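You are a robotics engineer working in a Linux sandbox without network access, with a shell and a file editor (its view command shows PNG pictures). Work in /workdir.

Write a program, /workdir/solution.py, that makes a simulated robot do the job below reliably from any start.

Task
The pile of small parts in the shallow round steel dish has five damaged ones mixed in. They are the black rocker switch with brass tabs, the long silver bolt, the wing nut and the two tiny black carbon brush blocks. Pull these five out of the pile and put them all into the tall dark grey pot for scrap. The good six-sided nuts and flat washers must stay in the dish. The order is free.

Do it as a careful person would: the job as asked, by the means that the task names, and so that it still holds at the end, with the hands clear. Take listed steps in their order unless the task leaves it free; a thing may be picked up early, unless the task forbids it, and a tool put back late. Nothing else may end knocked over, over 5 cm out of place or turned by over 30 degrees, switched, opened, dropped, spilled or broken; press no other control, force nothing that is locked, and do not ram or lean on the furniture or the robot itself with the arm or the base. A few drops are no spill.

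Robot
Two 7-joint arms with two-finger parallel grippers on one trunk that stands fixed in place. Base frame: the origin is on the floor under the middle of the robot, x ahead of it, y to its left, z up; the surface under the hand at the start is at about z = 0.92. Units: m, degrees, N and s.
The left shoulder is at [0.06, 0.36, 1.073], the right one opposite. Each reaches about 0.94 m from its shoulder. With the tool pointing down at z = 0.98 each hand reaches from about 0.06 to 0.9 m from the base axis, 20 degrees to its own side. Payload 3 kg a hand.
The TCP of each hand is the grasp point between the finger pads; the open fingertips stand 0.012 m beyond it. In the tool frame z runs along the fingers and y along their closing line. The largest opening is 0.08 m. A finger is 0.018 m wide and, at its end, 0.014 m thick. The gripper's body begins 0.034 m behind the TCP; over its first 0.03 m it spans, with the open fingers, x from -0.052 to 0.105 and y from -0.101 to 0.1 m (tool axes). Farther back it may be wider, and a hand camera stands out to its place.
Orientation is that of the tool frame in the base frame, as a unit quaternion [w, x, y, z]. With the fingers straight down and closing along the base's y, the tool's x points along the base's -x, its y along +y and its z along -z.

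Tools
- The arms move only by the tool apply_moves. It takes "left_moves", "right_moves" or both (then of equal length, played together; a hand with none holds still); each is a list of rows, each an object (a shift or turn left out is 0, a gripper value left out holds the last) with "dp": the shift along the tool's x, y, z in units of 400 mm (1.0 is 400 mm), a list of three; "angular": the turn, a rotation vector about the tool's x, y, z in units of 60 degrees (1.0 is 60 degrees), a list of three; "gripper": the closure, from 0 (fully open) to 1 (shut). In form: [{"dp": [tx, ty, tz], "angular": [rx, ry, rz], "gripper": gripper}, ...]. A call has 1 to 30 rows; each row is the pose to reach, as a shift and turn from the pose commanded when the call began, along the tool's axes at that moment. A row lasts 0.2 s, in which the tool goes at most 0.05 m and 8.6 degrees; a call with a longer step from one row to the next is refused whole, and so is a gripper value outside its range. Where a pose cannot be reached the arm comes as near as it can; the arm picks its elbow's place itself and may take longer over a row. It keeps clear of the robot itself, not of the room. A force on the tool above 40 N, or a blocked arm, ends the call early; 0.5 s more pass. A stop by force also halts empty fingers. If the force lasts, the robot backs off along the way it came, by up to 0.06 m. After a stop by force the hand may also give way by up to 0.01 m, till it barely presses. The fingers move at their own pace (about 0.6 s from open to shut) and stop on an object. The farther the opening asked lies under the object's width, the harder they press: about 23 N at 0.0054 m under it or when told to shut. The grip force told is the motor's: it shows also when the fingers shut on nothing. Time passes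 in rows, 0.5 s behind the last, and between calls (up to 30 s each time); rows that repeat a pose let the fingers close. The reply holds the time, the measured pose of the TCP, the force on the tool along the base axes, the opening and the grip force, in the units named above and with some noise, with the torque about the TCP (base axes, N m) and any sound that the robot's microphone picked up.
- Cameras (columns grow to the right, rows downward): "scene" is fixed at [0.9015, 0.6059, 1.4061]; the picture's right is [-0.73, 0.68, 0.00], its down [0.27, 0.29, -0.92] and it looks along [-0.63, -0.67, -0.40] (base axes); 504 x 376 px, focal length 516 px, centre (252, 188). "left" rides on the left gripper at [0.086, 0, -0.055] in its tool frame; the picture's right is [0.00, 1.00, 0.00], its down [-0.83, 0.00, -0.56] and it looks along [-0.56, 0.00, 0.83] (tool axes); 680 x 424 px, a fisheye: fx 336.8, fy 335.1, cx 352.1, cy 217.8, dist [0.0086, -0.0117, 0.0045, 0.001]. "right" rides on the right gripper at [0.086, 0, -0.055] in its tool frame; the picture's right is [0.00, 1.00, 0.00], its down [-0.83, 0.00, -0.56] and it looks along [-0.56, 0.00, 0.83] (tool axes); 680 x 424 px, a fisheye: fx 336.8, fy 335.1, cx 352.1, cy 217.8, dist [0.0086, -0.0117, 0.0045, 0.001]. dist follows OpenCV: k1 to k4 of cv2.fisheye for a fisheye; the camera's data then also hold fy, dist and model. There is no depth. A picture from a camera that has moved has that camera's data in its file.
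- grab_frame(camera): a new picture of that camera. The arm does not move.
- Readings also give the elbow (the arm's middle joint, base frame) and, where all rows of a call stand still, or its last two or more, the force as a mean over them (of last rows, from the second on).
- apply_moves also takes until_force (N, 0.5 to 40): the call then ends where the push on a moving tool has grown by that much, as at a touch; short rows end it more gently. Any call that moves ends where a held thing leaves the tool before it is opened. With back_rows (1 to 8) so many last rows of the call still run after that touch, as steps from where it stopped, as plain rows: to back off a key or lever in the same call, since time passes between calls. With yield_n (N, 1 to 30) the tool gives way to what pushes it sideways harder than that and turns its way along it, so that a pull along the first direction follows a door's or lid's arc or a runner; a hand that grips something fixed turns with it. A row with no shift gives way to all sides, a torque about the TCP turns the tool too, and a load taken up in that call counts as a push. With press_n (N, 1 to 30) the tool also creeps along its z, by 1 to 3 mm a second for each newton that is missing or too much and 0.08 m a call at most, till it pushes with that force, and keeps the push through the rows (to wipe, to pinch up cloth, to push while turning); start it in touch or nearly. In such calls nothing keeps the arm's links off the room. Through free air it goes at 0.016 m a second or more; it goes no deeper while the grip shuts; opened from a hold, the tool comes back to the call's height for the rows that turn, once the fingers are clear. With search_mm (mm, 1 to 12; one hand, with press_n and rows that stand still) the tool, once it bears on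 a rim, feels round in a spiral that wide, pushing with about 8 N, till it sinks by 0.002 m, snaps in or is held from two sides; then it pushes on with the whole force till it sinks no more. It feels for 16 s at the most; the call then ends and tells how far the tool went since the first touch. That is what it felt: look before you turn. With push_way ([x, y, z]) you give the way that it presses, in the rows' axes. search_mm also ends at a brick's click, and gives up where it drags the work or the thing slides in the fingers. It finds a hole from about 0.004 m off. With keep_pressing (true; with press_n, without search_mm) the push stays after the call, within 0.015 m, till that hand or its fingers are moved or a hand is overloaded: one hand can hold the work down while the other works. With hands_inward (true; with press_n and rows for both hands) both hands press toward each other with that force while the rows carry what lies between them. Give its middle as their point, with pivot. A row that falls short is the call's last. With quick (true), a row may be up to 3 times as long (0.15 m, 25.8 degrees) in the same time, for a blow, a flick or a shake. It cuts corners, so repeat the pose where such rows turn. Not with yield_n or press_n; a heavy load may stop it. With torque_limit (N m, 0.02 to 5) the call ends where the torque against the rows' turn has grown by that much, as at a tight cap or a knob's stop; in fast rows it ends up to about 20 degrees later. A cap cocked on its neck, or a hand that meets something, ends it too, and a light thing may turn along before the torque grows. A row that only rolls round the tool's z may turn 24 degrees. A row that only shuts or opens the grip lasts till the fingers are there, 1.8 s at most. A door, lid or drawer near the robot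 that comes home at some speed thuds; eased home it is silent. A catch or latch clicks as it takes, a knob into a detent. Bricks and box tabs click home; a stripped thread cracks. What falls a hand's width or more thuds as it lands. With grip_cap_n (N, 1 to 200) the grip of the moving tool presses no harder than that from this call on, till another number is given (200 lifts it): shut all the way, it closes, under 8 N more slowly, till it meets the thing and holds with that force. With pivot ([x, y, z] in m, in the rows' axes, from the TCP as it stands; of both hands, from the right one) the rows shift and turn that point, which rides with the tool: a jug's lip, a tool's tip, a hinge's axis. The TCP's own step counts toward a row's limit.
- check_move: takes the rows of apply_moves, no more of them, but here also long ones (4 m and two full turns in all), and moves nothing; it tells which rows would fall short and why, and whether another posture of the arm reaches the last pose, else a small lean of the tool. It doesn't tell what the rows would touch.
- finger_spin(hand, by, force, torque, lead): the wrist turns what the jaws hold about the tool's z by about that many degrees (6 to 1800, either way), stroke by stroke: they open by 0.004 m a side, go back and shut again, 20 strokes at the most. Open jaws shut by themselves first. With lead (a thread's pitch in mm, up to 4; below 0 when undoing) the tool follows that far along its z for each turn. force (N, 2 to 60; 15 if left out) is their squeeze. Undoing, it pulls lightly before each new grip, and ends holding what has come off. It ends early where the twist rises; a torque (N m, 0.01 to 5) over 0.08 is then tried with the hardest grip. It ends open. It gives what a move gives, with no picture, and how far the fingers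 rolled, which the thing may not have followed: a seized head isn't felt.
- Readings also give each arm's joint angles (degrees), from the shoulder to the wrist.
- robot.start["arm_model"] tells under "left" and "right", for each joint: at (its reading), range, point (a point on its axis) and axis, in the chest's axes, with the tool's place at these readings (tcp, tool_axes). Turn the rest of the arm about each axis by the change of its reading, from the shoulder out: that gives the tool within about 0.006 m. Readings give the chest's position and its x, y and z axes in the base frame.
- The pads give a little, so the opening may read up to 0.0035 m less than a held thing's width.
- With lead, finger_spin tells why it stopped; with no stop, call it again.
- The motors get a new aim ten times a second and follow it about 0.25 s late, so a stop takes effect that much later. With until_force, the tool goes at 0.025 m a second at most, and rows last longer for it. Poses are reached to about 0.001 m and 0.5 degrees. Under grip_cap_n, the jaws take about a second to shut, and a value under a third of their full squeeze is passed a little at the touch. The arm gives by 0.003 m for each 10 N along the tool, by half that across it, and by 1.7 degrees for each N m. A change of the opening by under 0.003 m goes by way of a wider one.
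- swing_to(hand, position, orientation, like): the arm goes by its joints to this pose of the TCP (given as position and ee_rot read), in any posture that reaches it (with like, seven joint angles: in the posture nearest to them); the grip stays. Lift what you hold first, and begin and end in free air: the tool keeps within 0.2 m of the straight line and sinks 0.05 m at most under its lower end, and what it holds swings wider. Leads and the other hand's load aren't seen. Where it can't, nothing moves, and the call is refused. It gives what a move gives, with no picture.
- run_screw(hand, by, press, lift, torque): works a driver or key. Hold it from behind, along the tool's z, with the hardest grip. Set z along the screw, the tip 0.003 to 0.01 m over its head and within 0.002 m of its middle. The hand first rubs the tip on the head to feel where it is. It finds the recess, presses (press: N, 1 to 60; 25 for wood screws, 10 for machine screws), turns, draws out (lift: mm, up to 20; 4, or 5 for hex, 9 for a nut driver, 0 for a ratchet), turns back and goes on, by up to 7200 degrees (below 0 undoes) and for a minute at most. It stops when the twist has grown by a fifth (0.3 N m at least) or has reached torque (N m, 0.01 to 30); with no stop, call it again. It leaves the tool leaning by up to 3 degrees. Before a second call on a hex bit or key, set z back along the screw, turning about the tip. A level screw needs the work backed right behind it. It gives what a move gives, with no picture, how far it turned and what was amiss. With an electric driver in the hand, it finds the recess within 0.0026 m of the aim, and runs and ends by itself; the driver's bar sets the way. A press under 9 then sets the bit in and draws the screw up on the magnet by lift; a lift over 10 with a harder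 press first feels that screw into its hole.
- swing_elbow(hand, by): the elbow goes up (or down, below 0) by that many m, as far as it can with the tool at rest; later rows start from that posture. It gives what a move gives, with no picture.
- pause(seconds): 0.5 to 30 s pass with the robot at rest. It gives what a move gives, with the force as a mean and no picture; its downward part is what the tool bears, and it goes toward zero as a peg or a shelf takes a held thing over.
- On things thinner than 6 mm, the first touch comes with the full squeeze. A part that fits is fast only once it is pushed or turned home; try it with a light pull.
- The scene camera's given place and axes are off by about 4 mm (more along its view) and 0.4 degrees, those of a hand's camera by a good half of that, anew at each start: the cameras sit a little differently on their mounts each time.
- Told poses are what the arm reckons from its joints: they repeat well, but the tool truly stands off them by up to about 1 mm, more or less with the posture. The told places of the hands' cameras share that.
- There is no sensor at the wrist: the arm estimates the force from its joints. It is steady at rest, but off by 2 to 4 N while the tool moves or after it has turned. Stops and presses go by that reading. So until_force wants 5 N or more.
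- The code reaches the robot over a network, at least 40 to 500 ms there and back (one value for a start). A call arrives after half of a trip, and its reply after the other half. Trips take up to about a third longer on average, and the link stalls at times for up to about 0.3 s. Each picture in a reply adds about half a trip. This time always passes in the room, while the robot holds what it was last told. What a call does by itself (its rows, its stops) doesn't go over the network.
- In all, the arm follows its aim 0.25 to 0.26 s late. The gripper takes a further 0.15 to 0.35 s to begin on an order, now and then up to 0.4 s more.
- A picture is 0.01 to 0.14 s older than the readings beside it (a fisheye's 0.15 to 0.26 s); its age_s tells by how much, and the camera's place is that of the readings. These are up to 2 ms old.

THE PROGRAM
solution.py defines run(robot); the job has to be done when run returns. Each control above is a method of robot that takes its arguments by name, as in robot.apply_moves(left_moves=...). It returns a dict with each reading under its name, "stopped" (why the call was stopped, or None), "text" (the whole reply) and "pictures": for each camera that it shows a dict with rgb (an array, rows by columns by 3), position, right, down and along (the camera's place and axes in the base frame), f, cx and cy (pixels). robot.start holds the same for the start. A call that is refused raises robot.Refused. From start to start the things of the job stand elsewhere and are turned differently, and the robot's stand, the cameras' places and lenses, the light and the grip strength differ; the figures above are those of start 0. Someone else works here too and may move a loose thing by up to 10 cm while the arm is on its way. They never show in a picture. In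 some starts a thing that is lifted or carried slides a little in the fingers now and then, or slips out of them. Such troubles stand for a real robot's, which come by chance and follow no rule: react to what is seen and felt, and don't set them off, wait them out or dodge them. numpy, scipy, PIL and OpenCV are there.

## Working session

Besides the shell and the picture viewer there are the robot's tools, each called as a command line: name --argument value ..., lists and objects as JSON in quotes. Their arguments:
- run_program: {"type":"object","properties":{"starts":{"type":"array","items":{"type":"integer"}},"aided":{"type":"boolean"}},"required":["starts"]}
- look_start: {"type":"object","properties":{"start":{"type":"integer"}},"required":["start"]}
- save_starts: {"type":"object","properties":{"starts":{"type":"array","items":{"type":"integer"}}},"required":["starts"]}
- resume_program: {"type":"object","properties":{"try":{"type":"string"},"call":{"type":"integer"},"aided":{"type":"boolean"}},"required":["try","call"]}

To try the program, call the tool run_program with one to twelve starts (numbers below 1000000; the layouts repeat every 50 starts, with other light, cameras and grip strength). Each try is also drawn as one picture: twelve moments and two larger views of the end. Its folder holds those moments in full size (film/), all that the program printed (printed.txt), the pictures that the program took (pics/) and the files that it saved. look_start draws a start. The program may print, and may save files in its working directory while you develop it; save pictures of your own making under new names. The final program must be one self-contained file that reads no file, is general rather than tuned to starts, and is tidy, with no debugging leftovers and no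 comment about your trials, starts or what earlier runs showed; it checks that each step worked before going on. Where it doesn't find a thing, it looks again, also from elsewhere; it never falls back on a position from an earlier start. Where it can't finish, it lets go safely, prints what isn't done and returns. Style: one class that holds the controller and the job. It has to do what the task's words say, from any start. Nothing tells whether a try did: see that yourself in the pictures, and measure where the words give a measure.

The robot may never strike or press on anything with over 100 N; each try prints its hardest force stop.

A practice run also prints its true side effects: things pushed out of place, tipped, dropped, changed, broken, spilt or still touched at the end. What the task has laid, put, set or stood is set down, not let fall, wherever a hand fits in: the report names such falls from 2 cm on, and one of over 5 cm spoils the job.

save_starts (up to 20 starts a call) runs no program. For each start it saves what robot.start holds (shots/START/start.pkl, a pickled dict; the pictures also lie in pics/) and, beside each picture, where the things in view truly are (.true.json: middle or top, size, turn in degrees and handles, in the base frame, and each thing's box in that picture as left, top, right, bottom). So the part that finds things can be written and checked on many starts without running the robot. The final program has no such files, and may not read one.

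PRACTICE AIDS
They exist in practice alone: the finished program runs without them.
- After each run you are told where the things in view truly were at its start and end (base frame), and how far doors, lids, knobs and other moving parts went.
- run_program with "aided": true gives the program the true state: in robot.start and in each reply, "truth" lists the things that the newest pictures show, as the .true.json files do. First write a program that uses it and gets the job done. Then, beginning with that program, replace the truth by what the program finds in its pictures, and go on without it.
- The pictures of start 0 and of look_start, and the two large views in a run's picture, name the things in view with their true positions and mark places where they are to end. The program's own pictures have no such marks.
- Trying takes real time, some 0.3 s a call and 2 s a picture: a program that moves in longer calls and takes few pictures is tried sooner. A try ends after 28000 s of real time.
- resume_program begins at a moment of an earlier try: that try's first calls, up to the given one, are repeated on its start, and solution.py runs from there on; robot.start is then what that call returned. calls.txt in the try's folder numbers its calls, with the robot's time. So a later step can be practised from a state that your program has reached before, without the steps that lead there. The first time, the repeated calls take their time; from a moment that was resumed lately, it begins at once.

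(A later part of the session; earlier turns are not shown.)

View /workdir/v/t20.png

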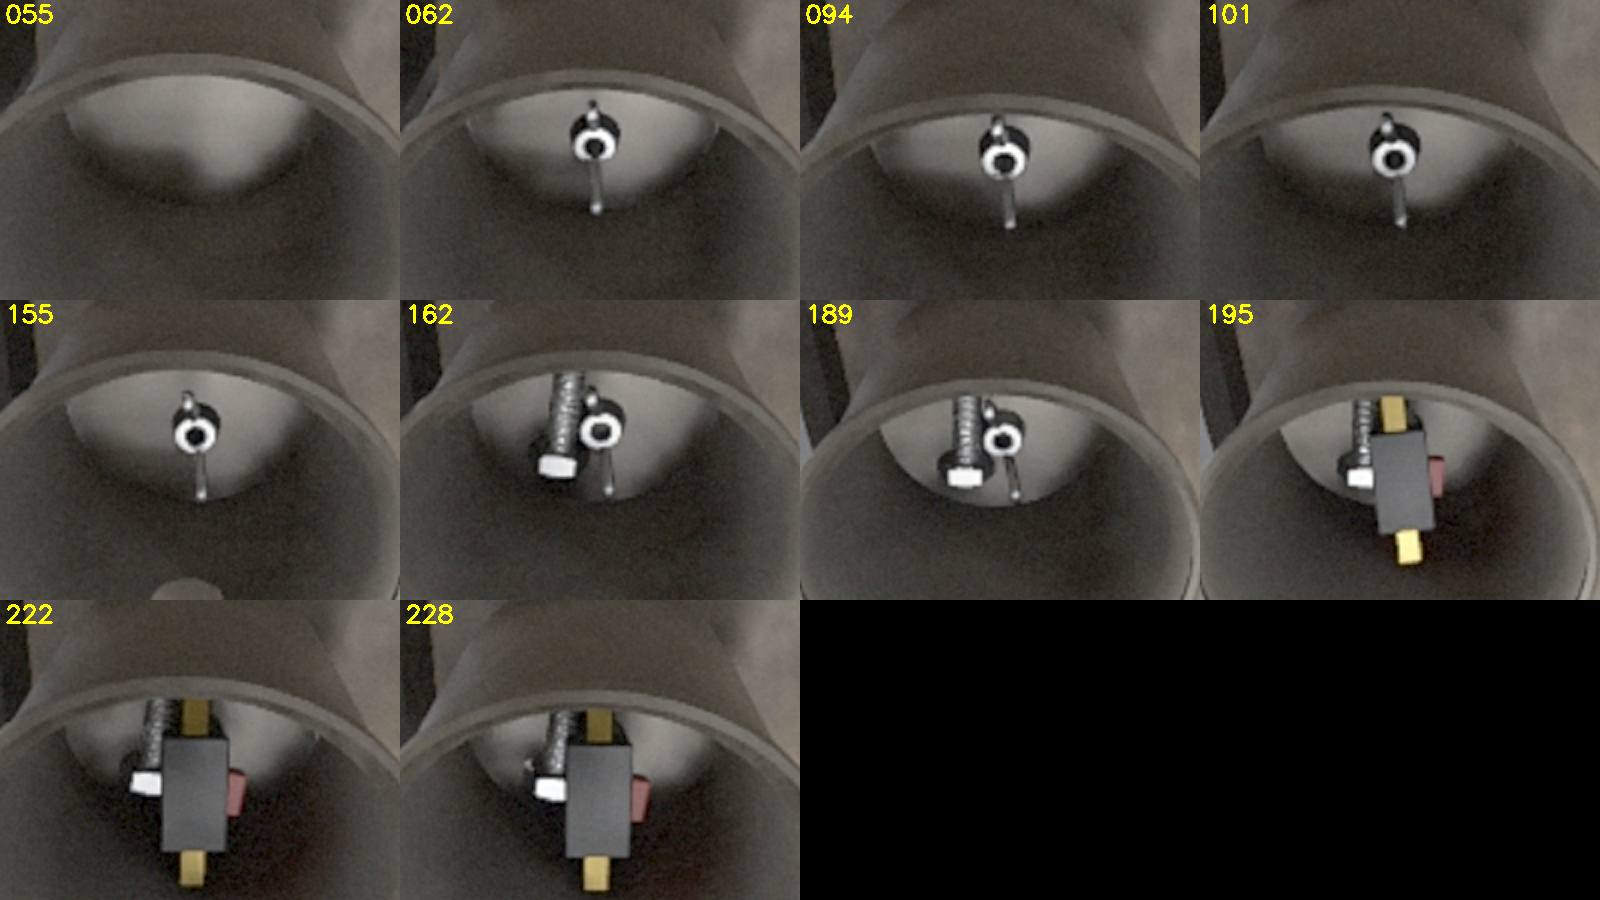

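run_program --starts '[123,124,125,126,127,128,129,130,131,132,133,134]' --aided false

```text
start 123: the program ran to its end; ended at 490 s after 227 calls; force stops 0; side effects: none; picture: runs/025_start123/film.png
truly, at the start (base frame, m): spare switch middle [0.502, -0.08, 0.941], turned 90.0 degrees; steel quench pot middle [0.472, 0.156, 0.968], turned 119.0 degrees; bolt middle [0.569, -0.048, 0.943], turned 88.0 degrees; worn carbon brush middle [0.486, -0.076, 0.941], turned 91.0 degrees; used carbon brush middle [0.492, -0.017, 0.942], turned 90.0 degrees; wing nut middle [0.472, -0.05, 0.944], turned 90.0 degrees; washer middle [0.532, -0.006, 0.935], turned 90.0 degrees; nut middle [0.519, -0.038, 0.938], turned 90.0 degrees; washer middle [0.55, -0.036, 0.935], turned 90.0 degrees; steel parts dish middle [0.52, -0.05, 0.941], turned 90.0 degrees; nut middle [0.519, -0.062, 0.938], turned 90.0 degrees; pin spanner middle [0.731, 0.093, 0.924], turned 96.0 degrees; washer middle [0.55, -0.064, 0.935], turned 90.0 degrees; spare switch rocker middle [0.513, -0.08, 0.941], turned to -10.0 degrees (shut -10.0, open 10.0); nut middle [0.538, -0.095, 0.938], turned 90.0 degrees; dusting brush middle [0.66, -0.41, 0.928], turned 98.0 degrees
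truly, at the end (base frame, m): spare switch middle [0.497, 0.162, 0.931], turned 104.0 degrees; steel quench pot middle [0.472, 0.156, 0.968], turned 119.0 degrees; bolt middle [0.468, 0.158, 0.933], turned 86.0 degrees; worn carbon brush middle [0.485, 0.134, 0.927], turned -114.0 degrees; used carbon brush middle [0.473, 0.188, 0.927], turned -89.0 degrees; wing nut middle [0.452, 0.161, 0.929], turned 44.0 degrees; spare switch rocker middle [0.486, 0.159, 0.931], turned to -10.0 degrees (shut -10.0, open 10.0); washer middle [0.532, -0.006, 0.935], turned 90.0 degrees; nut middle [0.519, -0.038, 0.938], turned 90.0 degrees; washer middle [0.542, -0.037, 0.935], turned 88.0 degrees; steel parts dish middle [0.52, -0.05, 0.941], turned 90.0 degrees; nut middle [0.519, -0.062, 0.938], turned 90.0 degrees; washer middle [0.55, -0.064, 0.935], turned 90.0 degrees; nut middle [0.538, -0.095, 0.938], turned 90.0 degrees
truly, parts that move: spare switch rocker turns from -10 (shut) to 10 (open) degrees: -10 at the start, -10 to -10 on the way, -10 at the end; top right small parts cabinet drawer slides from 0 (shut) to 125 (open) mm: 0 at the start, 0 to 0 on the way, 0 at the end; middle right small parts cabinet drawer slides from 0 (shut) to 125 (open) mm: 0 at the start, 0 to 0 on the way, 0 at the end; top middle small parts cabinet drawer slides from 0 (shut) to 125 (open) mm: 0 at the start, 0 to 0 on the way, 0 at the end; bottom right small parts cabinet drawer slides from 0 (shut) to 125 (open) mm: 0 at the start, 0 to 0 on the way, 0 at the end; middle middle small parts cabinet drawer slides from 0 (shut) to 125 (open) mm: 0 at the start, 0 to 0 on the way, 0 at the end; brush box flap turns from 0 (shut) to 130 (open) degrees: -0 at the start, -0 to -0 on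 the way, -0 at the end
Done: the five damaged parts are in the pot, the nuts and washers in the dish.

start 124: the program ran to its end; ended at 434 s after 228 calls; force stops 0; side effects: none; picture: runs/025_start124/film.png
truly, at the start (base frame, m): spare switch middle [0.452, -0.13, 0.941], turned 90.0 degrees; steel quench pot middle [0.517, 0.235, 0.968], turned -97.0 degrees; bolt middle [0.519, -0.098, 0.943], turned 88.0 degrees; worn carbon brush middle [0.436, -0.127, 0.941], turned 91.0 degrees; used carbon brush middle [0.442, -0.067, 0.942], turned 90.0 degrees; wing nut middle [0.422, -0.1, 0.944], turned 90.0 degrees; nut middle [0.488, -0.145, 0.938], turned 90.0 degrees; spare switch rocker middle [0.462, -0.131, 0.941], turned to -10.0 degrees (shut -10.0, open 10.0); washer middle [0.5, -0.114, 0.935], turned 90.0 degrees; nut middle [0.469, -0.112, 0.938], turned 90.0 degrees; steel parts dish middle [0.47, -0.1, 0.941], turned 90.0 degrees; nut middle [0.469, -0.088, 0.938], turned 90.0 degrees; washer middle [0.5, -0.086, 0.935], turned 90.0 degrees; dusting brush middle [0.61, -0.46, 0.928], turned 98.0 degrees; flat screwdriver middle [0.708, -0.233, 0.93], turned -70.0 degrees; washer middle [0.482, -0.056, 0.935], turned 90.0 degrees
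truly, at the end (base frame, m): spare switch middle [0.519, 0.223, 0.938], turned 96.0 degrees; steel quench pot middle [0.517, 0.235, 0.968], turned -97.0 degrees; bolt middle [0.508, 0.24, 0.933], turned 73.0 degrees; worn carbon brush middle [0.489, 0.243, 0.927], turned 133.0 degrees; used carbon brush middle [0.488, 0.227, 0.927], turned -64.0 degrees; wing nut middle [0.536, 0.223, 0.931], turned 40.0 degrees; spare switch rocker middle [0.528, 0.223, 0.945], turned to -10.0 degrees (shut -10.0, open 10.0); combination pliers handle middle [0.747, 0.316, 0.929], turned to 0.0 degrees (shut 0.0, open 32.0); combination pliers middle [0.732, 0.343, 0.929], turned -2.0 degrees; grinder plug middle [0.76, 0.209, 0.933], turned 110.0 degrees; insulating tape middle [0.75, 0.42, 0.929], turned 90.0 degrees
truly, parts that move: spare switch rocker turns from -10 (shut) to 10 (open) degrees: -10 at the start, -10 to -10 on the way, -10 at the end; middle right small parts cabinet drawer slides from 0 (shut) to 125 (open) mm: 0 at the start, 0 to 0 on the way, 0 at the end; bottom right small parts cabinet drawer slides from 0 (shut) to 125 (open) mm: 0 at the start, 0 to 0 on the way, 0 at the end; combination pliers handle turns from 0 (shut) to 32 (open) degrees: 0 at the start, 0 to 0 on the way, 0 at the end; brush box flap turns from 0 (shut) to 130 (open) degrees: -0 at the start, -0 to -0 on the way, -0 at the end; diagonal pliers handle turns from 0 (shut) to 32 (open) degrees: 0 at the start, 0 to 0 on the way, 0 at the end
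Done: the five damaged parts are in the pot, the nuts and washers in the dish.

start 125: the program ran to its end; ended at 432 s after 226 calls; force stops 0; side effects: none; picture: runs/025_start125/film.png
truly, at the start (base frame, m): spare switch middle [0.452, -0.08, 0.941], turned 90.0 degrees; steel quench pot middle [0.48, 0.179, 0.968], turned 60.0 degrees; bolt middle [0.519, -0.048, 0.943], turned 88.0 degrees; worn carbon brush middle [0.436, -0.077, 0.941], turned 91.0 degrees; used carbon brush middle [0.442, -0.017, 0.942], turned 90.0 degrees; wing nut middle [0.422, -0.05, 0.944], turned 90.0 degrees; washer middle [0.482, -0.006, 0.935], turned 90.0 degrees; washer middle [0.5, -0.036, 0.935], turned 90.0 degrees; nut middle [0.469, -0.038, 0.938], turned 90.0 degrees; pin spanner middle [0.681, 0.093, 0.924], turned 96.0 degrees; steel parts dish middle [0.47, -0.05, 0.941], turned 90.0 degrees; nut middle [0.469, -0.062, 0.938], turned 90.0 degrees; dusting brush middle [0.61, -0.41, 0.928], turned 98.0 degrees; washer middle [0.5, -0.064, 0.935], turned 90.0 degrees; nut middle [0.488, -0.095, 0.938], turned 90.0 degrees; spare switch rocker middle [0.462, -0.081, 0.941], turned to -10.0 degrees (shut -10.0, open 10.0)
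truly, at the end (base frame, m): spare switch middle [0.501, 0.192, 0.94], turned 125.0 degrees; steel quench pot middle [0.48, 0.179, 0.968], turned 60.0 degrees; bolt middle [0.474, 0.19, 0.929], turned 74.0 degrees; worn carbon brush middle [0.488, 0.179, 0.931], turned 7.0 degrees; used carbon brush middle [0.508, 0.176, 0.927], turned -78.0 degrees; wing nut middle [0.492, 0.169, 0.935], turned 115.0 degrees; washer middle [0.482, -0.006, 0.935], turned 90.0 degrees; pin spanner middle [0.681, 0.093, 0.924], turned 96.0 degrees; washer middle [0.494, -0.033, 0.935], turned 90.0 degrees; nut middle [0.469, -0.038, 0.938], turned 90.0 degrees; grinder plug middle [0.76, 0.259, 0.933], turned 110.0 degrees; steel flat bar middle [0.54, -0.51, 0.924], turned 90.0 degrees; steel parts dish middle [0.47, -0.05, 0.941], turned 90.0 degrees; washer middle [0.494, -0.059, 0.935], turned 90.0 degrees; nut middle [0.469, -0.062, 0.938], turned 90.0 degrees
truly, parts that move: spare switch rocker turns from -10 (shut) to 10 (open) degrees: -10 at the start, -10 to -10 on the way, -10 at the end; top right small parts cabinet drawer slides from 0 (shut) to 125 (open) mm: 0 at the start, 0 to 0 on the way, 0 at the end; middle right small parts cabinet drawer slides from 0 (shut) to 125 (open) mm: 0 at the start, 0 to 0 on the way, 0 at the end; bottom right small parts cabinet drawer slides from 0 (shut) to 125 (open) mm: 0 at the start, 0 to 0 on the way, 0 at the end; middle middle small parts cabinet drawer slides from 0 (shut) to 125 (open) mm: 0 at the start, 0 to 0 on the way, 0 at the end; brush box flap turns from 0 (shut) to 130 (open) degrees: -0 at the start, -0 to -0 on the way, -0 at the end
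Done: the five damaged parts are in the pot, the nuts and washers in the dish.

start 126: the program ran to its end; ended at 802 s after 401 calls; force stops 0; side effects: none; picture: runs/025_start126/film.png
truly, at the start (base frame, m): spare switch middle [0.452, -0.08, 0.941], turned 90.0 degrees; steel quench pot middle [0.477, 0.339, 0.968], turned 104.0 degrees; bolt middle [0.519, -0.048, 0.943], turned 88.0 degrees; worn carbon brush middle [0.436, -0.077, 0.941], turned 91.0 degrees; used carbon brush middle [0.442, -0.017, 0.942], turned 90.0 degrees; wing nut middle [0.422, -0.05, 0.944], turned 90.0 degrees; flat screwdriver middle [0.708, -0.183, 0.93], turned -70.0 degrees; dusting brush middle [0.61, -0.41, 0.928], turned 98.0 degrees; nut middle [0.488, -0.095, 0.938], turned 90.0 degrees; brush box flap middle [0.75, -0.075, 0.936], turned to -0.0 degrees (shut 0.0, open 130.0); blue lead middle [0.81, -0.166, 0.921], turned 104.0 degrees; tape measure middle [0.865, -0.281, 0.937], turned 93.0 degrees; carbon brush box middle [0.75, -0.075, 0.928], turned 104.0 degrees; washer middle [0.5, -0.064, 0.935], turned 90.0 degrees; spare switch rocker middle [0.462, -0.081, 0.941], turned to -10.0 degrees (shut -10.0, open 10.0); nut middle [0.469, -0.062, 0.938], turned 90.0 degrees
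truly, at the end (base frame, m): spare switch middle [0.503, 0.343, 0.931], turned 97.0 degrees; steel quench pot middle [0.477, 0.339, 0.968], turned 104.0 degrees; bolt middle [0.47, 0.346, 0.933], turned 110.0 degrees; worn carbon brush middle [0.488, 0.364, 0.929], turned -79.0 degrees; used carbon brush middle [0.476, 0.367, 0.927], turned -121.0 degrees; wing nut middle [0.455, 0.339, 0.929], turned 68.0 degrees; spare switch rocker middle [0.492, 0.341, 0.931], turned to -10.0 degrees (shut -10.0, open 10.0); combination pliers middle [0.732, 0.393, 0.929], turned -2.0 degrees; steel flat bar middle [0.54, -0.51, 0.924], turned 90.0 degrees; combination pliers handle middle [0.747, 0.366, 0.929], turned to 0.0 degrees (shut 0.0, open 32.0); insulating tape middle [0.75, 0.47, 0.929], turned 90.0 degrees
truly, parts that move: brush box flap turns from 0 (shut) to 130 (open) degrees: -0 at the start, -0 to -0 on the way, -0 at the end; spare switch rocker turns from -10 (shut) to 10 (open) degrees: -10 at the start, -10 to -10 on the way, -10 at the end; middle right small parts cabinet drawer slides from 0 (shut) to 125 (open) mm: 0 at the start, 0 to 0 on the way, 0 at the end; bottom right small parts cabinet drawer slides from 0 (shut) to 125 (open) mm: 0 at the start, 0 to 0 on the way, 0 at the end; combination pliers handle turns from 0 (shut) to 32 (open) degrees: 0 at the start, 0 to 0 on the way, 0 at the end; diagonal pliers handle turns from 0 (shut) to 32 (open) degrees: 0 at the start, 0 to 0 on the way, 0 at the end
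A part has slipped from the fingers.
The switch did not get to the pot; looking again.
A part has slipped from the fingers.
The switch did not get to the pot; looking again.
Done: the five damaged parts are in the pot, the nuts and washers in the dish.

start 127: the program ran to its end; ended at 443 s after 226 calls; force stops 0; side effects: none; picture: runs/025_start127/film.png
truly, at the start (base frame, m): spare switch middle [0.452, -0.08, 0.941], turned 90.0 degrees; steel quench pot middle [0.374, 0.114, 0.968], turned -25.0 degrees; bolt middle [0.519, -0.048, 0.943], turned 88.0 degrees; worn carbon brush middle [0.436, -0.077, 0.941], turned 91.0 degrees; used carbon brush middle [0.442, -0.017, 0.942], turned 90.0 degrees; wing nut middle [0.422, -0.05, 0.944], turned 90.0 degrees; dusting brush middle [0.61, -0.41, 0.928], turned 98.0 degrees; flat screwdriver middle [0.708, -0.183, 0.93], turned -70.0 degrees; steel flat bar middle [0.54, -0.51, 0.924], turned 90.0 degrees; nut middle [0.488, -0.095, 0.938], turned 90.0 degrees; spare switch rocker middle [0.462, -0.081, 0.941], turned to -10.0 degrees (shut -10.0, open 10.0); pin spanner middle [0.681, 0.093, 0.924], turned 96.0 degrees; washer middle [0.5, -0.064, 0.935], turned 90.0 degrees; washer middle [0.482, -0.006, 0.935], turned 90.0 degrees; nut middle [0.469, -0.062, 0.938], turned 90.0 degrees; top right small parts cabinet drawer middle [0.35, -0.644, 1.089], slid to 0.0 (shut 0.0, open 0.125)
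truly, at the end (base frame, m): spare switch middle [0.368, 0.116, 0.935], turned 99.0 degrees; steel quench pot middle [0.374, 0.114, 0.968], turned -25.0 degrees; bolt middle [0.391, 0.113, 0.932], turned 93.0 degrees; worn carbon brush middle [0.381, 0.14, 0.927], turned -135.0 degrees; used carbon brush middle [0.375, 0.142, 0.927], turned 52.0 degrees; wing nut middle [0.36, 0.09, 0.935], turned -111.0 degrees; spare switch rocker middle [0.379, 0.117, 0.936], turned to -9.9 degrees (shut -10.0, open 10.0); washer middle [0.482, -0.006, 0.935], turned 90.0 degrees; nut middle [0.469, -0.038, 0.938], turned 90.0 degrees; washer middle [0.492, -0.037, 0.935], turned 87.0 degrees; steel parts dish middle [0.47, -0.05, 0.941], turned 90.0 degrees; nut middle [0.47, -0.062, 0.938], turned 94.0 degrees; washer middle [0.499, -0.065, 0.935], turned 90.0 degrees; steel flat bar middle [0.54, -0.51, 0.924], turned 90.0 degrees; nut middle [0.488, -0.095, 0.938], turned 90.0 degrees
truly, parts that move: spare switch rocker turns from -10 (shut) to 10 (open) degrees: -10 at the start, -10 to -9.9 on the way, -9.9 at the end; top right small parts cabinet drawer slides from 0 (shut) to 125 (open) mm: 0 at the start, 0 to 0 on the way, 0 at the end; middle right small parts cabinet drawer slides from 0 (shut) to 125 (open) mm: 0 at the start, 0 to 0 on the way, 0 at the end; bottom right small parts cabinet drawer slides from 0 (shut) to 125 (open) mm: 0 at the start, 0 to 0 on the way, 0 at the end; middle middle small parts cabinet drawer slides from 0 (shut) to 125 (open) mm: 0 at the start, 0 to 0 on the way, 0 at the end; brush box flap turns from 0 (shut) to 130 (open) degrees: -0 at the start, -0 to -0 on the way, -0 at the end
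Done: the five damaged parts are in the pot, the nuts and washers in the dish.

start 128: the program ran to its end; ended at 461 s after 227 calls; force stops 0; side effects: none; picture: runs/025_start128/film.png
truly, at the start (base frame, m): spare switch middle [0.452, -0.03, 0.941], turned 90.0 degrees; steel quench pot middle [0.424, 0.214, 0.968], turned 134.0 degrees; bolt middle [0.519, 0.002, 0.943], turned 88.0 degrees; worn carbon brush middle [0.436, -0.027, 0.941], turned 91.0 degrees; used carbon brush middle [0.442, 0.033, 0.942], turned 90.0 degrees; wing nut middle [0.422, 0.0, 0.944], turned 90.0 degrees; washer middle [0.482, 0.044, 0.935], turned 90.0 degrees; pin spanner middle [0.681, 0.143, 0.924], turned 96.0 degrees; washer middle [0.5, 0.014, 0.935], turned 90.0 degrees; nut middle [0.469, 0.012, 0.938], turned 90.0 degrees; steel parts dish middle [0.47, 0.0, 0.941], turned 90.0 degrees; nut middle [0.469, -0.012, 0.938], turned 90.0 degrees; washer middle [0.5, -0.014, 0.935], turned 90.0 degrees; nut middle [0.488, -0.045, 0.938], turned 90.0 degrees; spare switch rocker middle [0.462, -0.031, 0.941], turned to -10.0 degrees (shut -10.0, open 10.0); grinder plug middle [0.76, 0.309, 0.933], turned 110.0 degrees
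truly, at the end (base frame, m): spare switch middle [0.4, 0.212, 0.931], turned 96.0 degrees; steel quench pot middle [0.424, 0.214, 0.968], turned 134.0 degrees; bolt middle [0.445, 0.217, 0.931], turned 87.0 degrees; worn carbon brush middle [0.418, 0.213, 0.929], turned 83.0 degrees; used carbon brush middle [0.429, 0.241, 0.927], turned -62.0 degrees; wing nut middle [0.435, 0.196, 0.933], turned 58.0 degrees; top right small parts cabinet drawer middle [0.35, -0.594, 1.089], slid to 0.0 (shut 0.0, open 0.125); middle right small parts cabinet drawer middle [0.35, -0.594, 1.018], slid to 0.0 (shut 0.0, open 0.125); top middle small parts cabinet drawer middle [0.35, -0.69, 1.089], slid to 0.0 (shut 0.0, open 0.125); spare switch rocker middle [0.39, 0.21, 0.931], turned to -10.0 degrees (shut -10.0, open 10.0); bottom right small parts cabinet drawer middle [0.35, -0.594, 0.948], slid to 0.0 (shut 0.0, open 0.125); middle middle small parts cabinet drawer middle [0.35, -0.69, 1.018], slid to 0.0 (shut 0.0, open 0.125); washer middle [0.482, 0.044, 0.935], turned 90.0 degrees; nut middle [0.469, 0.012, 0.938], turned 90.0 degrees; top left small parts cabinet drawer middle [0.35, -0.786, 1.089], slid to 0.0 (shut 0.0, open 0.125); washer middle [0.494, 0.015, 0.935], turned 92.0 degrees
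truly, parts that move: spare switch rocker turns from -10 (shut) to 10 (open) degrees: -10 at the start, -10 to -10 on the way, -10 at the end; top right small parts cabinet drawer slides from 0 (shut) to 125 (open) mm: 0 at the start, 0 to 0 on the way, 0 at the end; middle right small parts cabinet drawer slides from 0 (shut) to 125 (open) mm: 0 at the start, 0 to 0 on the way, 0 at the end; top middle small parts cabinet drawer slides from 0 (shut) to 125 (open) mm: 0 at the start, 0 to 0 on the way, 0 at the end; bottom right small parts cabinet drawer slides from 0 (shut) to 125 (open) mm: 0 at the start, 0 to 0 on the way, 0 at the end; middle middle small parts cabinet drawer slides from 0 (shut) to 125 (open) mm: 0 at the start, 0 to 0 on the way, 0 at the end; brush box flap turns from 0 (shut) to 130 (open) degrees: -0 at the start, -0 to -0 on the way, -0 at the end; top left small parts cabinet drawer slides from 0 (shut) to 125 (open) mm: 0 at the start, 0 to 0 on the way, 0 at the end
Done: the five damaged parts are in the pot, the nuts and washers in the dish.

start 129: the program ran to its end; ended at 432 s after 226 calls; force stops 0; side effects: none; picture: runs/025_start129/film.png
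truly, at the start (base frame, m): spare switch middle [0.502, -0.13, 0.941], turned 90.0 degrees; steel quench pot middle [0.412, 0.116, 0.968], turned 166.0 degrees; bolt middle [0.569, -0.098, 0.943], turned 88.0 degrees; worn carbon brush middle [0.486, -0.127, 0.941], turned 91.0 degrees; used carbon brush middle [0.492, -0.067, 0.942], turned 90.0 degrees; wing nut middle [0.472, -0.1, 0.944], turned 90.0 degrees; nut middle [0.538, -0.145, 0.938], turned 90.0 degrees; spare switch rocker middle [0.512, -0.131, 0.941], turned to -10.0 degrees (shut -10.0, open 10.0); washer middle [0.55, -0.114, 0.935], turned 90.0 degrees; nut middle [0.519, -0.112, 0.938], turned 90.0 degrees; dusting brush middle [0.66, -0.46, 0.928], turned 98.0 degrees; steel parts dish middle [0.52, -0.1, 0.941], turned 90.0 degrees; flat screwdriver middle [0.758, -0.233, 0.93], turned -70.0 degrees; nut middle [0.519, -0.088, 0.938], turned 90.0 degrees; washer middle [0.55, -0.086, 0.935], turned 90.0 degrees; washer middle [0.532, -0.056, 0.935], turned 90.0 degrees
truly, at the end (base frame, m): spare switch middle [0.403, 0.13, 0.942], turned 144.0 degrees; steel quench pot middle [0.412, 0.117, 0.968], turned 166.0 degrees; bolt middle [0.418, 0.126, 0.941], turned 88.0 degrees; worn carbon brush middle [0.407, 0.11, 0.95], turned 60.0 degrees; wing nut middle [0.412, 0.101, 0.933], turned 116.0 degrees; spare switch rocker middle [0.407, 0.139, 0.945], turned to -10.0 degrees (shut -10.0, open 10.0); washer middle [0.532, -0.056, 0.935], turned 90.0 degrees; nut middle [0.519, -0.088, 0.938], turned 90.0 degrees; washer middle [0.543, -0.084, 0.935], turned 91.0 degrees; steel parts dish middle [0.52, -0.1, 0.941], turned 90.0 degrees; nut middle [0.519, -0.112, 0.938], turned 90.0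 degrees; washer middle [0.543, -0.109, 0.935], turned 92.0 degrees
truly, parts that move: spare switch rocker turns from -10 (shut) to 10 (open) degrees: -10 at the start, -10 to -10 on the way, -10 at the end; top right small parts cabinet drawer slides from 0 (shut) to 125 (open) mm: 0 at the start, 0 to 0 on the way, 0 at the end; middle right small parts cabinet drawer slides from 0 (shut) to 125 (open) mm: 0 at the start, 0 to 0 on the way, 0 at the end; bottom right small parts cabinet drawer slides from 0 (shut) to 125 (open) mm: 0 at the start, 0 to 0 on the way, 0 at the end; brush box flap turns from 0 (shut) to 130 (open) degrees: -0 at the start, -0 to -0 on the way, -0 at the end
Done: the five damaged parts are in the pot, the nuts and washers in the dish.

start 130: the program ran to its end; ended at 1113 s after 563 calls; force stops 0; side effects: none; picture: runs/025_start130/film.png
truly, at the start (base frame, m): spare switch middle [0.452, -0.08, 0.941], turned 90.0 degrees; steel quench pot middle [0.529, 0.257, 0.968], turned 136.0 degrees; bolt middle [0.519, -0.048, 0.943], turned 88.0 degrees; worn carbon brush middle [0.436, -0.077, 0.941], turned 91.0 degrees; used carbon brush middle [0.442, -0.017, 0.942], turned 90.0 degrees; wing nut middle [0.422, -0.05, 0.944], turned 90.0 degrees; nut middle [0.488, -0.095, 0.938], turned 90.0 degrees; spare switch rocker middle [0.462, -0.081, 0.941], turned to -10.0 degrees (shut -10.0, open 10.0); nut middle [0.469, -0.062, 0.938], turned 90.0 degrees; washer middle [0.5, -0.064, 0.935], turned 90.0 degrees; steel parts dish middle [0.47, -0.05, 0.941], turned 90.0 degrees; nut middle [0.469, -0.038, 0.938], turned 90.0 degrees; washer middle [0.5, -0.036, 0.935], turned 90.0 degrees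; washer middle [0.482, -0.006, 0.935], turned 90.0 degrees; dusting brush middle [0.61, -0.41, 0.928], turned 98.0 degrees; flat screwdriver middle [0.708, -0.183, 0.93], turned -70.0 degrees
truly, at the end (base frame, m): spare switch middle [0.518, 0.255, 0.936], turned 165.0 degrees; steel quench pot middle [0.529, 0.257, 0.968], turned 136.0 degrees; bolt middle [0.543, 0.263, 0.931], turned 84.0 degrees; worn carbon brush middle [0.516, 0.284, 0.932], turned -168.0 degrees; used carbon brush middle [0.524, 0.28, 0.927], turned -97.0 degrees; wing nut middle [0.556, 0.254, 0.935], turned 84.0 degrees; spare switch rocker middle [0.516, 0.255, 0.946], turned to -9.9 degrees (shut -10.0, open 10.0); grinder plug middle [0.76, 0.259, 0.933], turned 110.0 degrees; combination pliers handle middle [0.747, 0.366, 0.929], turned to 0.0 degrees (shut 0.0, open 32.0); combination pliers middle [0.732, 0.393, 0.929], turned -2.0 degrees; pin spanner middle [0.681, 0.093, 0.924], turned 96.0 degrees; steel flat bar middle [0.54, -0.51, 0.924], turned 90.0 degrees; insulating tape middle [0.75, 0.47, 0.929], turned 90.0 degrees
truly, parts that move: spare switch rocker turns from -10 (shut) to 10 (open) degrees: -10 at the start, -10 to -9.9 on the way, -9.9 at the end; top right small parts cabinet drawer slides from 0 (shut) to 125 (open) mm: 0 at the start, 0 to 0 on the way, 0 at the end; middle right small parts cabinet drawer slides from 0 (shut) to 125 (open) mm: 0 at the start, 0 to 0 on the way, 0 at the end; bottom right small parts cabinet drawer slides from 0 (shut) to 125 (open) mm: 0 at the start, 0 to 0 on the way, 0 at the end; middle middle small parts cabinet drawer slides from 0 (shut) to 125 (open) mm: 0 at the start, 0 to 0 on the way, 0 at the end; combination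 pliers handle turns from 0 (shut) to 32 (open) degrees: 0 at the start, 0 to 0 on the way, 0 at the end; brush box flap turns from 0 (shut) to 130 (open) degrees: -0 at the start, -0 to -0 on the way, -0 at the end; diagonal pliers handle turns from 0 (shut) to 32 (open) degrees: 0 at the start, 0 to 0 on the way, 0 at the end
A part has slipped from the fingers.
The wing nut did not get to the pot; looking again.
A part has slipped from the fingers.
The switch did not get to the pot; looking again.
A part has slipped from the fingers.
The wing nut did not get to the pot; looking again.
Done: the five damaged parts are in the pot, the nuts and washers in the dish.

start 131: the program ran to its end; ended at 427 s after 226 calls; force stops 0; side effects: none; picture: runs/025_start131/film.png
truly, at the start (base frame, m): spare switch middle [0.502, -0.08, 0.941], turned 90.0 degrees; steel quench pot middle [0.417, 0.148, 0.968], turned -171.0 degrees; bolt middle [0.569, -0.048, 0.943], turned 88.0 degrees; worn carbon brush middle [0.486, -0.077, 0.941], turned 91.0 degrees; used carbon brush middle [0.492, -0.017, 0.942], turned 90.0 degrees; wing nut middle [0.472, -0.05, 0.944], turned 90.0 degrees; dusting brush middle [0.66, -0.41, 0.928], turned 98.0 degrees; washer middle [0.532, -0.006, 0.935], turned 90.0 degrees; nut middle [0.519, -0.038, 0.938], turned 90.0 degrees; washer middle [0.55, -0.036, 0.935], turned 90.0 degrees; steel flat bar middle [0.59, -0.51, 0.924], turned 90.0 degrees; steel parts dish middle [0.52, -0.05, 0.941], turned 90.0 degrees; nut middle [0.519, -0.062, 0.938], turned 90.0 degrees; nut middle [0.538, -0.095, 0.938], turned 90.0 degrees; washer middle [0.55, -0.064, 0.935], turned 90.0 degrees; spare switch rocker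 middle [0.512, -0.081, 0.941], turned to -10.0 degrees (shut -10.0, open 10.0)
truly, at the end (base frame, m): spare switch middle [0.436, 0.149, 0.939], turned 74.0 degrees; steel quench pot middle [0.417, 0.148, 0.968], turned -171.0 degrees; bolt middle [0.409, 0.157, 0.93], turned 81.0 degrees; worn carbon brush middle [0.425, 0.153, 0.929], turned 73.0 degrees; used carbon brush middle [0.436, 0.17, 0.927], turned -96.0 degrees; wing nut middle [0.423, 0.132, 0.934], turned 132.0 degrees; washer middle [0.532, -0.006, 0.935], turned 90.0 degrees; nut middle [0.519, -0.038, 0.938], turned 90.0 degrees; washer middle [0.545, -0.034, 0.935], turned 90.0 degrees; steel parts dish middle [0.52, -0.05, 0.941], turned 90.0 degrees; nut middle [0.521, -0.062, 0.938], turned 93.0 degrees; washer middle [0.541, -0.06, 0.935], turned 88.0 degrees
truly, parts that move: spare switch rocker turns from -10 (shut) to 10 (open) degrees: -10 at the start, -10 to -10 on the way, -10 at the end; top right small parts cabinet drawer slides from 0 (shut) to 125 (open) mm: 0 at the start, 0 to 0 on the way, 0 at the end; middle right small parts cabinet drawer slides from 0 (shut) to 125 (open) mm: 0 at the start, 0 to 0 on the way, 0 at the end; bottom right small parts cabinet drawer slides from 0 (shut) to 125 (open) mm: 0 at the start, 0 to 0 on the way, 0 at the end; middle middle small parts cabinet drawer slides from 0 (shut) to 125 (open) mm: 0 at the start, 0 to 0 on the way, 0 at the end; brush box flap turns from 0 (shut) to 130 (open) degrees: -0 at the start, -0 to -0 on the way, -0 at the end
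Done: the five damaged parts are in the pot, the nuts and washers in the dish.

start 132: the program ran to its end; ended at 428 s after 229 calls; force stops 0; side effects: none; picture: runs/025_start132/film.png
truly, at the start (base frame, m): spare switch middle [0.502, -0.08, 0.941], turned 90.0 degrees; steel quench pot middle [0.53, 0.102, 0.968], turned -164.0 degrees; bolt middle [0.569, -0.048, 0.943], turned 88.0 degrees; worn carbon brush middle [0.486, -0.076, 0.941], turned 91.0 degrees; used carbon brush middle [0.492, -0.017, 0.942], turned 90.0 degrees; wing nut middle [0.472, -0.05, 0.944], turned 90.0 degrees; spare switch rocker middle [0.513, -0.08, 0.941], turned to -10.0 degrees (shut -10.0, open 10.0); nut middle [0.538, -0.095, 0.938], turned 90.0 degrees; nut middle [0.519, -0.062, 0.938], turned 90.0 degrees; washer middle [0.55, -0.064, 0.935], turned 90.0 degrees; steel parts dish middle [0.52, -0.05, 0.941], turned 90.0 degrees; nut middle [0.519, -0.038, 0.938], turned 90.0 degrees; washer middle [0.55, -0.036, 0.935], turned 90.0 degrees; washer middle [0.532, -0.006, 0.935], turned 90.0 degrees; pin spanner middle [0.731, 0.093, 0.924], turned 96.0 degrees; grinder plug middle [0.81, 0.259, 0.933], turned 110.0 degrees
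truly, at the end (base frame, m): spare switch middle [0.522, 0.113, 0.942], turned 91.0 degrees; steel quench pot middle [0.53, 0.102, 0.968], turned -164.0 degrees; bolt middle [0.537, 0.107, 0.936], turned 69.0 degrees; worn carbon brush middle [0.56, 0.097, 0.927], turned 18.0 degrees; used carbon brush middle [0.502, 0.097, 0.927], turned -139.0 degrees; wing nut middle [0.53, 0.094, 0.934], turned 169.0 degrees; spare switch rocker middle [0.524, 0.119, 0.95], turned to -10.0 degrees (shut -10.0, open 10.0); washer middle [0.532, -0.006, 0.935], turned 90.0 degrees; washer middle [0.545, -0.035, 0.935], turned 92.0 degrees; nut middle [0.519, -0.038, 0.938], turned 90.0 degrees; steel parts dish middle [0.52, -0.05, 0.941], turned 90.0 degrees; washer middle [0.543, -0.059, 0.935], turned 92.0 degrees; nut middle [0.519, -0.062, 0.938], turned 90.0 degrees; pin spanner middle [0.731, 0.093, 0.924], turned 96.0 degrees; nut middle [0.538, -0.095, 0.938], turned 90.0 degrees; grinder plug middle [0.81, 0.259, 0.933], turned 110.0 degrees
truly, parts that move: spare switch rocker turns from -10 (shut) to 10 (open) degrees: -10 at the start, -10 to -10 on the way, -10 at the end; top right small parts cabinet drawer slides from 0 (shut) to 125 (open) mm: 0 at the start, 0 to 0 on the way, 0 at the end; middle right small parts cabinet drawer slides from 0 (shut) to 125 (open) mm: 0 at the start, 0 to 0 on the way, 0 at the end; bottom right small parts cabinet drawer slides from 0 (shut) to 125 (open) mm: 0 at the start, 0 to 0 on the way, 0 at the end; combination pliers handle turns from 0 (shut) to 32 (open) degrees: 0 at the start, 0 to 0 on the way, 0 at the end; brush box flap turns from 0 (shut) to 130 (open) degrees: -0 at the start, -0 to -0 on the way, -0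 at the end
Done: the five damaged parts are in the pot, the nuts and washers in the dish.

start 133: the program ran to its end; ended at 555 s after 259 calls; force stops 0; side effects: none; picture: runs/025_start133/film.png
truly, at the start (base frame, m): spare switch middle [0.452, -0.03, 0.941], turned 90.0 degrees; steel quench pot middle [0.4, 0.183, 0.968], turned 134.0 degrees; bolt middle [0.519, 0.002, 0.943], turned 88.0 degrees; worn carbon brush middle [0.436, -0.027, 0.941], turned 91.0 degrees; used carbon brush middle [0.442, 0.033, 0.942], turned 90.0 degrees; wing nut middle [0.422, 0.0, 0.944], turned 90.0 degrees; grinder plug middle [0.76, 0.309, 0.933], turned 110.0 degrees; pin spanner middle [0.681, 0.143, 0.924], turned 96.0 degrees; combination pliers handle middle [0.747, 0.416, 0.929], turned to 0.0 degrees (shut 0.0, open 32.0); nut middle [0.488, -0.045, 0.938], turned 90.0 degrees; spare switch rocker middle [0.462, -0.031, 0.941], turned to -10.0 degrees (shut -10.0, open 10.0); combination pliers middle [0.732, 0.443, 0.929], turned -2.0 degrees; washer middle [0.5, -0.014, 0.935], turned 90.0 degrees; nut middle [0.469, -0.012, 0.938], turned 90.0 degrees; steel parts dish middle [0.47, 0.0, 0.941], turned 90.0 degrees; washer middle [0.5, 0.014, 0.935], turned 90.0 degrees
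truly, at the end (base frame, m): spare switch middle [0.422, 0.195, 0.939], turned 119.0 degrees; steel quench pot middle [0.4, 0.183, 0.968], turned 134.0 degrees; bolt middle [0.401, 0.181, 0.933], turned 88.0 degrees; worn carbon brush middle [0.396, 0.21, 0.928], turned -87.0 degrees; used carbon brush middle [0.418, 0.161, 0.927], turned -79.0 degrees; wing nut middle [0.419, 0.187, 0.929], turned 142.0 degrees; washer middle [0.482, 0.044, 0.935], turned 90.0 degrees; nut middle [0.469, 0.012, 0.938], turned 90.0 degrees; washer middle [0.493, 0.013, 0.935], turned 87.0 degrees; steel parts dish middle [0.47, 0.0, 0.941], turned 90.0 degrees; nut middle [0.469, -0.012, 0.938], turned 90.0 degrees; washer middle [0.5, -0.014, 0.935], turned 90.0 degrees; steel flat bar middle [0.54, -0.46, 0.924], turned 90.0 degrees; nut middle [0.488, -0.045, 0.938], turned 90.0 degrees; pin spanner middle [0.681, 0.143, 0.924], turned 96.0 degrees
truly, parts that move: combination pliers handle turns from 0 (shut) to 32 (open) degrees: 0 at the start, 0 to 0 on the way, 0 at the end; spare switch rocker turns from -10 (shut) to 10 (open) degrees: -10 at the start, -10 to -10 on the way, -10 at the end; top right small parts cabinet drawer slides from 0 (shut) to 125 (open) mm: 0 at the start, 0 to 0 on the way, 0 at the end; middle right small parts cabinet drawer slides from 0 (shut) to 125 (open) mm: 0 at the start, 0 to 0 on the way, 0 at the end; top middle small parts cabinet drawer slides from 0 (shut) to 125 (open) mm: 0 at the start, 0 to 0 on the way, 0 at the end; bottom right small parts cabinet drawer slides from 0 (shut) to 125 (open) mm: 0 at the start, 0 to 0 on the way, 0 at the end; middle middle small parts cabinet drawer slides from 0 (shut) to 125 (open) mm: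 0 at the start, 0 to 0 on the way, 0 at the end; bottom middle small parts cabinet drawer slides from 0 (shut) to 125 (open) mm: 0 at the start, 0 to 0 on the way, 0 at the end
A part has slipped from the fingers.
The switch did not get to the pot; looking again.
Done: the five damaged parts are in the pot, the nuts and washers in the dish.

start 134: the program ran to its end; ended at 534 s after 227 calls; force stops 0; side effects: none; picture: runs/025_start134/film.png
truly, at the start (base frame, m): spare switch middle [0.452, -0.08, 0.941], turned 90.0 degrees; steel quench pot middle [0.496, 0.171, 0.968], turned 154.0 degrees; bolt middle [0.519, -0.048, 0.943], turned 88.0 degrees; worn carbon brush middle [0.436, -0.076, 0.941], turned 91.0 degrees; used carbon brush middle [0.442, -0.017, 0.942], turned 90.0 degrees; wing nut middle [0.422, -0.05, 0.944], turned 90.0 degrees; grinder plug middle [0.76, 0.259, 0.933], turned 110.0 degrees; pin spanner middle [0.681, 0.093, 0.924], turned 96.0 degrees; dusting brush middle [0.61, -0.41, 0.928], turned 98.0 degrees; flat screwdriver middle [0.709, -0.183, 0.93], turned -70.0 degrees; combination pliers handle middle [0.747, 0.366, 0.929], turned to 0.0 degrees (shut 0.0, open 32.0); combination pliers middle [0.732, 0.394, 0.929], turned -2.0 degrees; nut middle [0.488, -0.095, 0.938], turned 90.0 degrees; diagonal pliers middle [0.876, 0.254, 0.929], turned 81.0 degrees; spare switch rocker middle [0.463, -0.08, 0.941], turned to -10.0 degrees (shut -10.0, open 10.0); washer middle [0.5, -0.064, 0.935], turned 90.0 degrees
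truly, at the end (base frame, m): spare switch middle [0.514, 0.159, 0.937], turned 57.0 degrees; steel quench pot middle [0.496, 0.171, 0.968], turned 154.0 degrees; bolt middle [0.492, 0.174, 0.94], turned 76.0 degrees; worn carbon brush middle [0.514, 0.143, 0.947], turned 106.0 degrees; wing nut middle [0.48, 0.168, 0.934], turned 60.0 degrees; pin spanner middle [0.681, 0.093, 0.924], turned 96.0 degrees; washer middle [0.482, -0.006, 0.935], turned 90.0 degrees; washer middle [0.493, -0.035, 0.935], turned 90.0 degrees; grinder plug middle [0.76, 0.259, 0.933], turned 110.0 degrees; nut middle [0.469, -0.038, 0.938], turned 90.0 degrees; steel parts dish middle [0.47, -0.05, 0.941], turned 90.0 degrees; washer middle [0.491, -0.061, 0.935], turned 92.0 degrees; nut middle [0.47, -0.061, 0.938], turned 91.0 degrees; steel flat bar middle [0.54, -0.51, 0.924], turned 90.0 degrees; combination pliers handle middle [0.747, 0.366, 0.929], turned to 0.0 degrees (shut 0.0, open 32.0)
truly, parts that move: combination pliers handle turns from 0 (shut) to 32 (open) degrees: 0 at the start, 0 to 0 on the way, 0 at the end; spare switch rocker turns from -10 (shut) to 10 (open) degrees: -10 at the start, -10 to -10 on the way, -10 at the end; middle right small parts cabinet drawer slides from 0 (shut) to 125 (open) mm: 0 at the start, 0 to 0 on the way, 0 at the end; bottom right small parts cabinet drawer slides from 0 (shut) to 125 (open) mm: 0 at the start, 0 to 0 on the way, 0 at the end; diagonal pliers handle turns from 0 (shut) to 32 (open) degrees: 0 at the start, 0 to 0 on the way, 0 at the end; brush box flap turns from 0 (shut) to 130 (open) degrees: -0 at the start, -0 to -0 on the way, -0 at the end
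Done: the five damaged parts are in the pot, the nuts and washers in the dish.
```

```bash
cd /workdir; python3 t19.py 025; python3 t19.py 025 129 134; python3 - <<'EOF'
import cv2
a=cv2.imread('/workdir/v/t19b.png'); cv2.imwrite('/workdir/v/t19b.png', cv2.resize(a,None,fx=.6,fy=.6,interpolation=cv2.INTER_AREA))
EOF
for s in 126 130 133; do echo $s; grep -B8 -A1 pause runs/025_start$s/calls.txt | awk '{printf "%s:%s:%s ", $1, $2, substr($4,1,1)}'; echo; done; for s in 112 114 118; do echo $s; grep -B8 -A1 pause runs/024_start$s/calls.txt | awk '{printf "%s:%s:%s ", $1, $2, substr($4,1,1)}'; echo; done
```

```text
126
180:362.5:g 181:364.5:a 182:367.4:a 183:368.8:a 184:370.6:a 185:372.1:a 186:373.1:a 187:376.8:a 188:378.4:p 189:382.8:a 
130
36:64.3:g 37:66.3:a 38:69.1:a 39:70.5:a 40:72.3:a 41:73.8:a 42:74.6:a 43:77.9:a 44:79.5:p 45:84.2:a --:: 470:944.3:a 471:947.6:a 472:950.6:a 473:953.8:a 474:955.6:a 475:958.5:a 476:960.1:a 477:962.1:a 478:963.8:p 479:965.4:a 
133
146:320.1:a 147:324.2:a 148:326.7:a 149:326.9:g 150:329.4:a 151:332.1:a 152:333.9:a 153:336.2:a 154:338.0:p 155:339.8:a 
112

114
117:228.3:a 118:232.4:a 119:234.8:a 120:234.9:g 121:236.8:a 122:239.6:a 123:241.0:a 124:243.3:a 125:244.9:p 126:246.4:a 
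118
```

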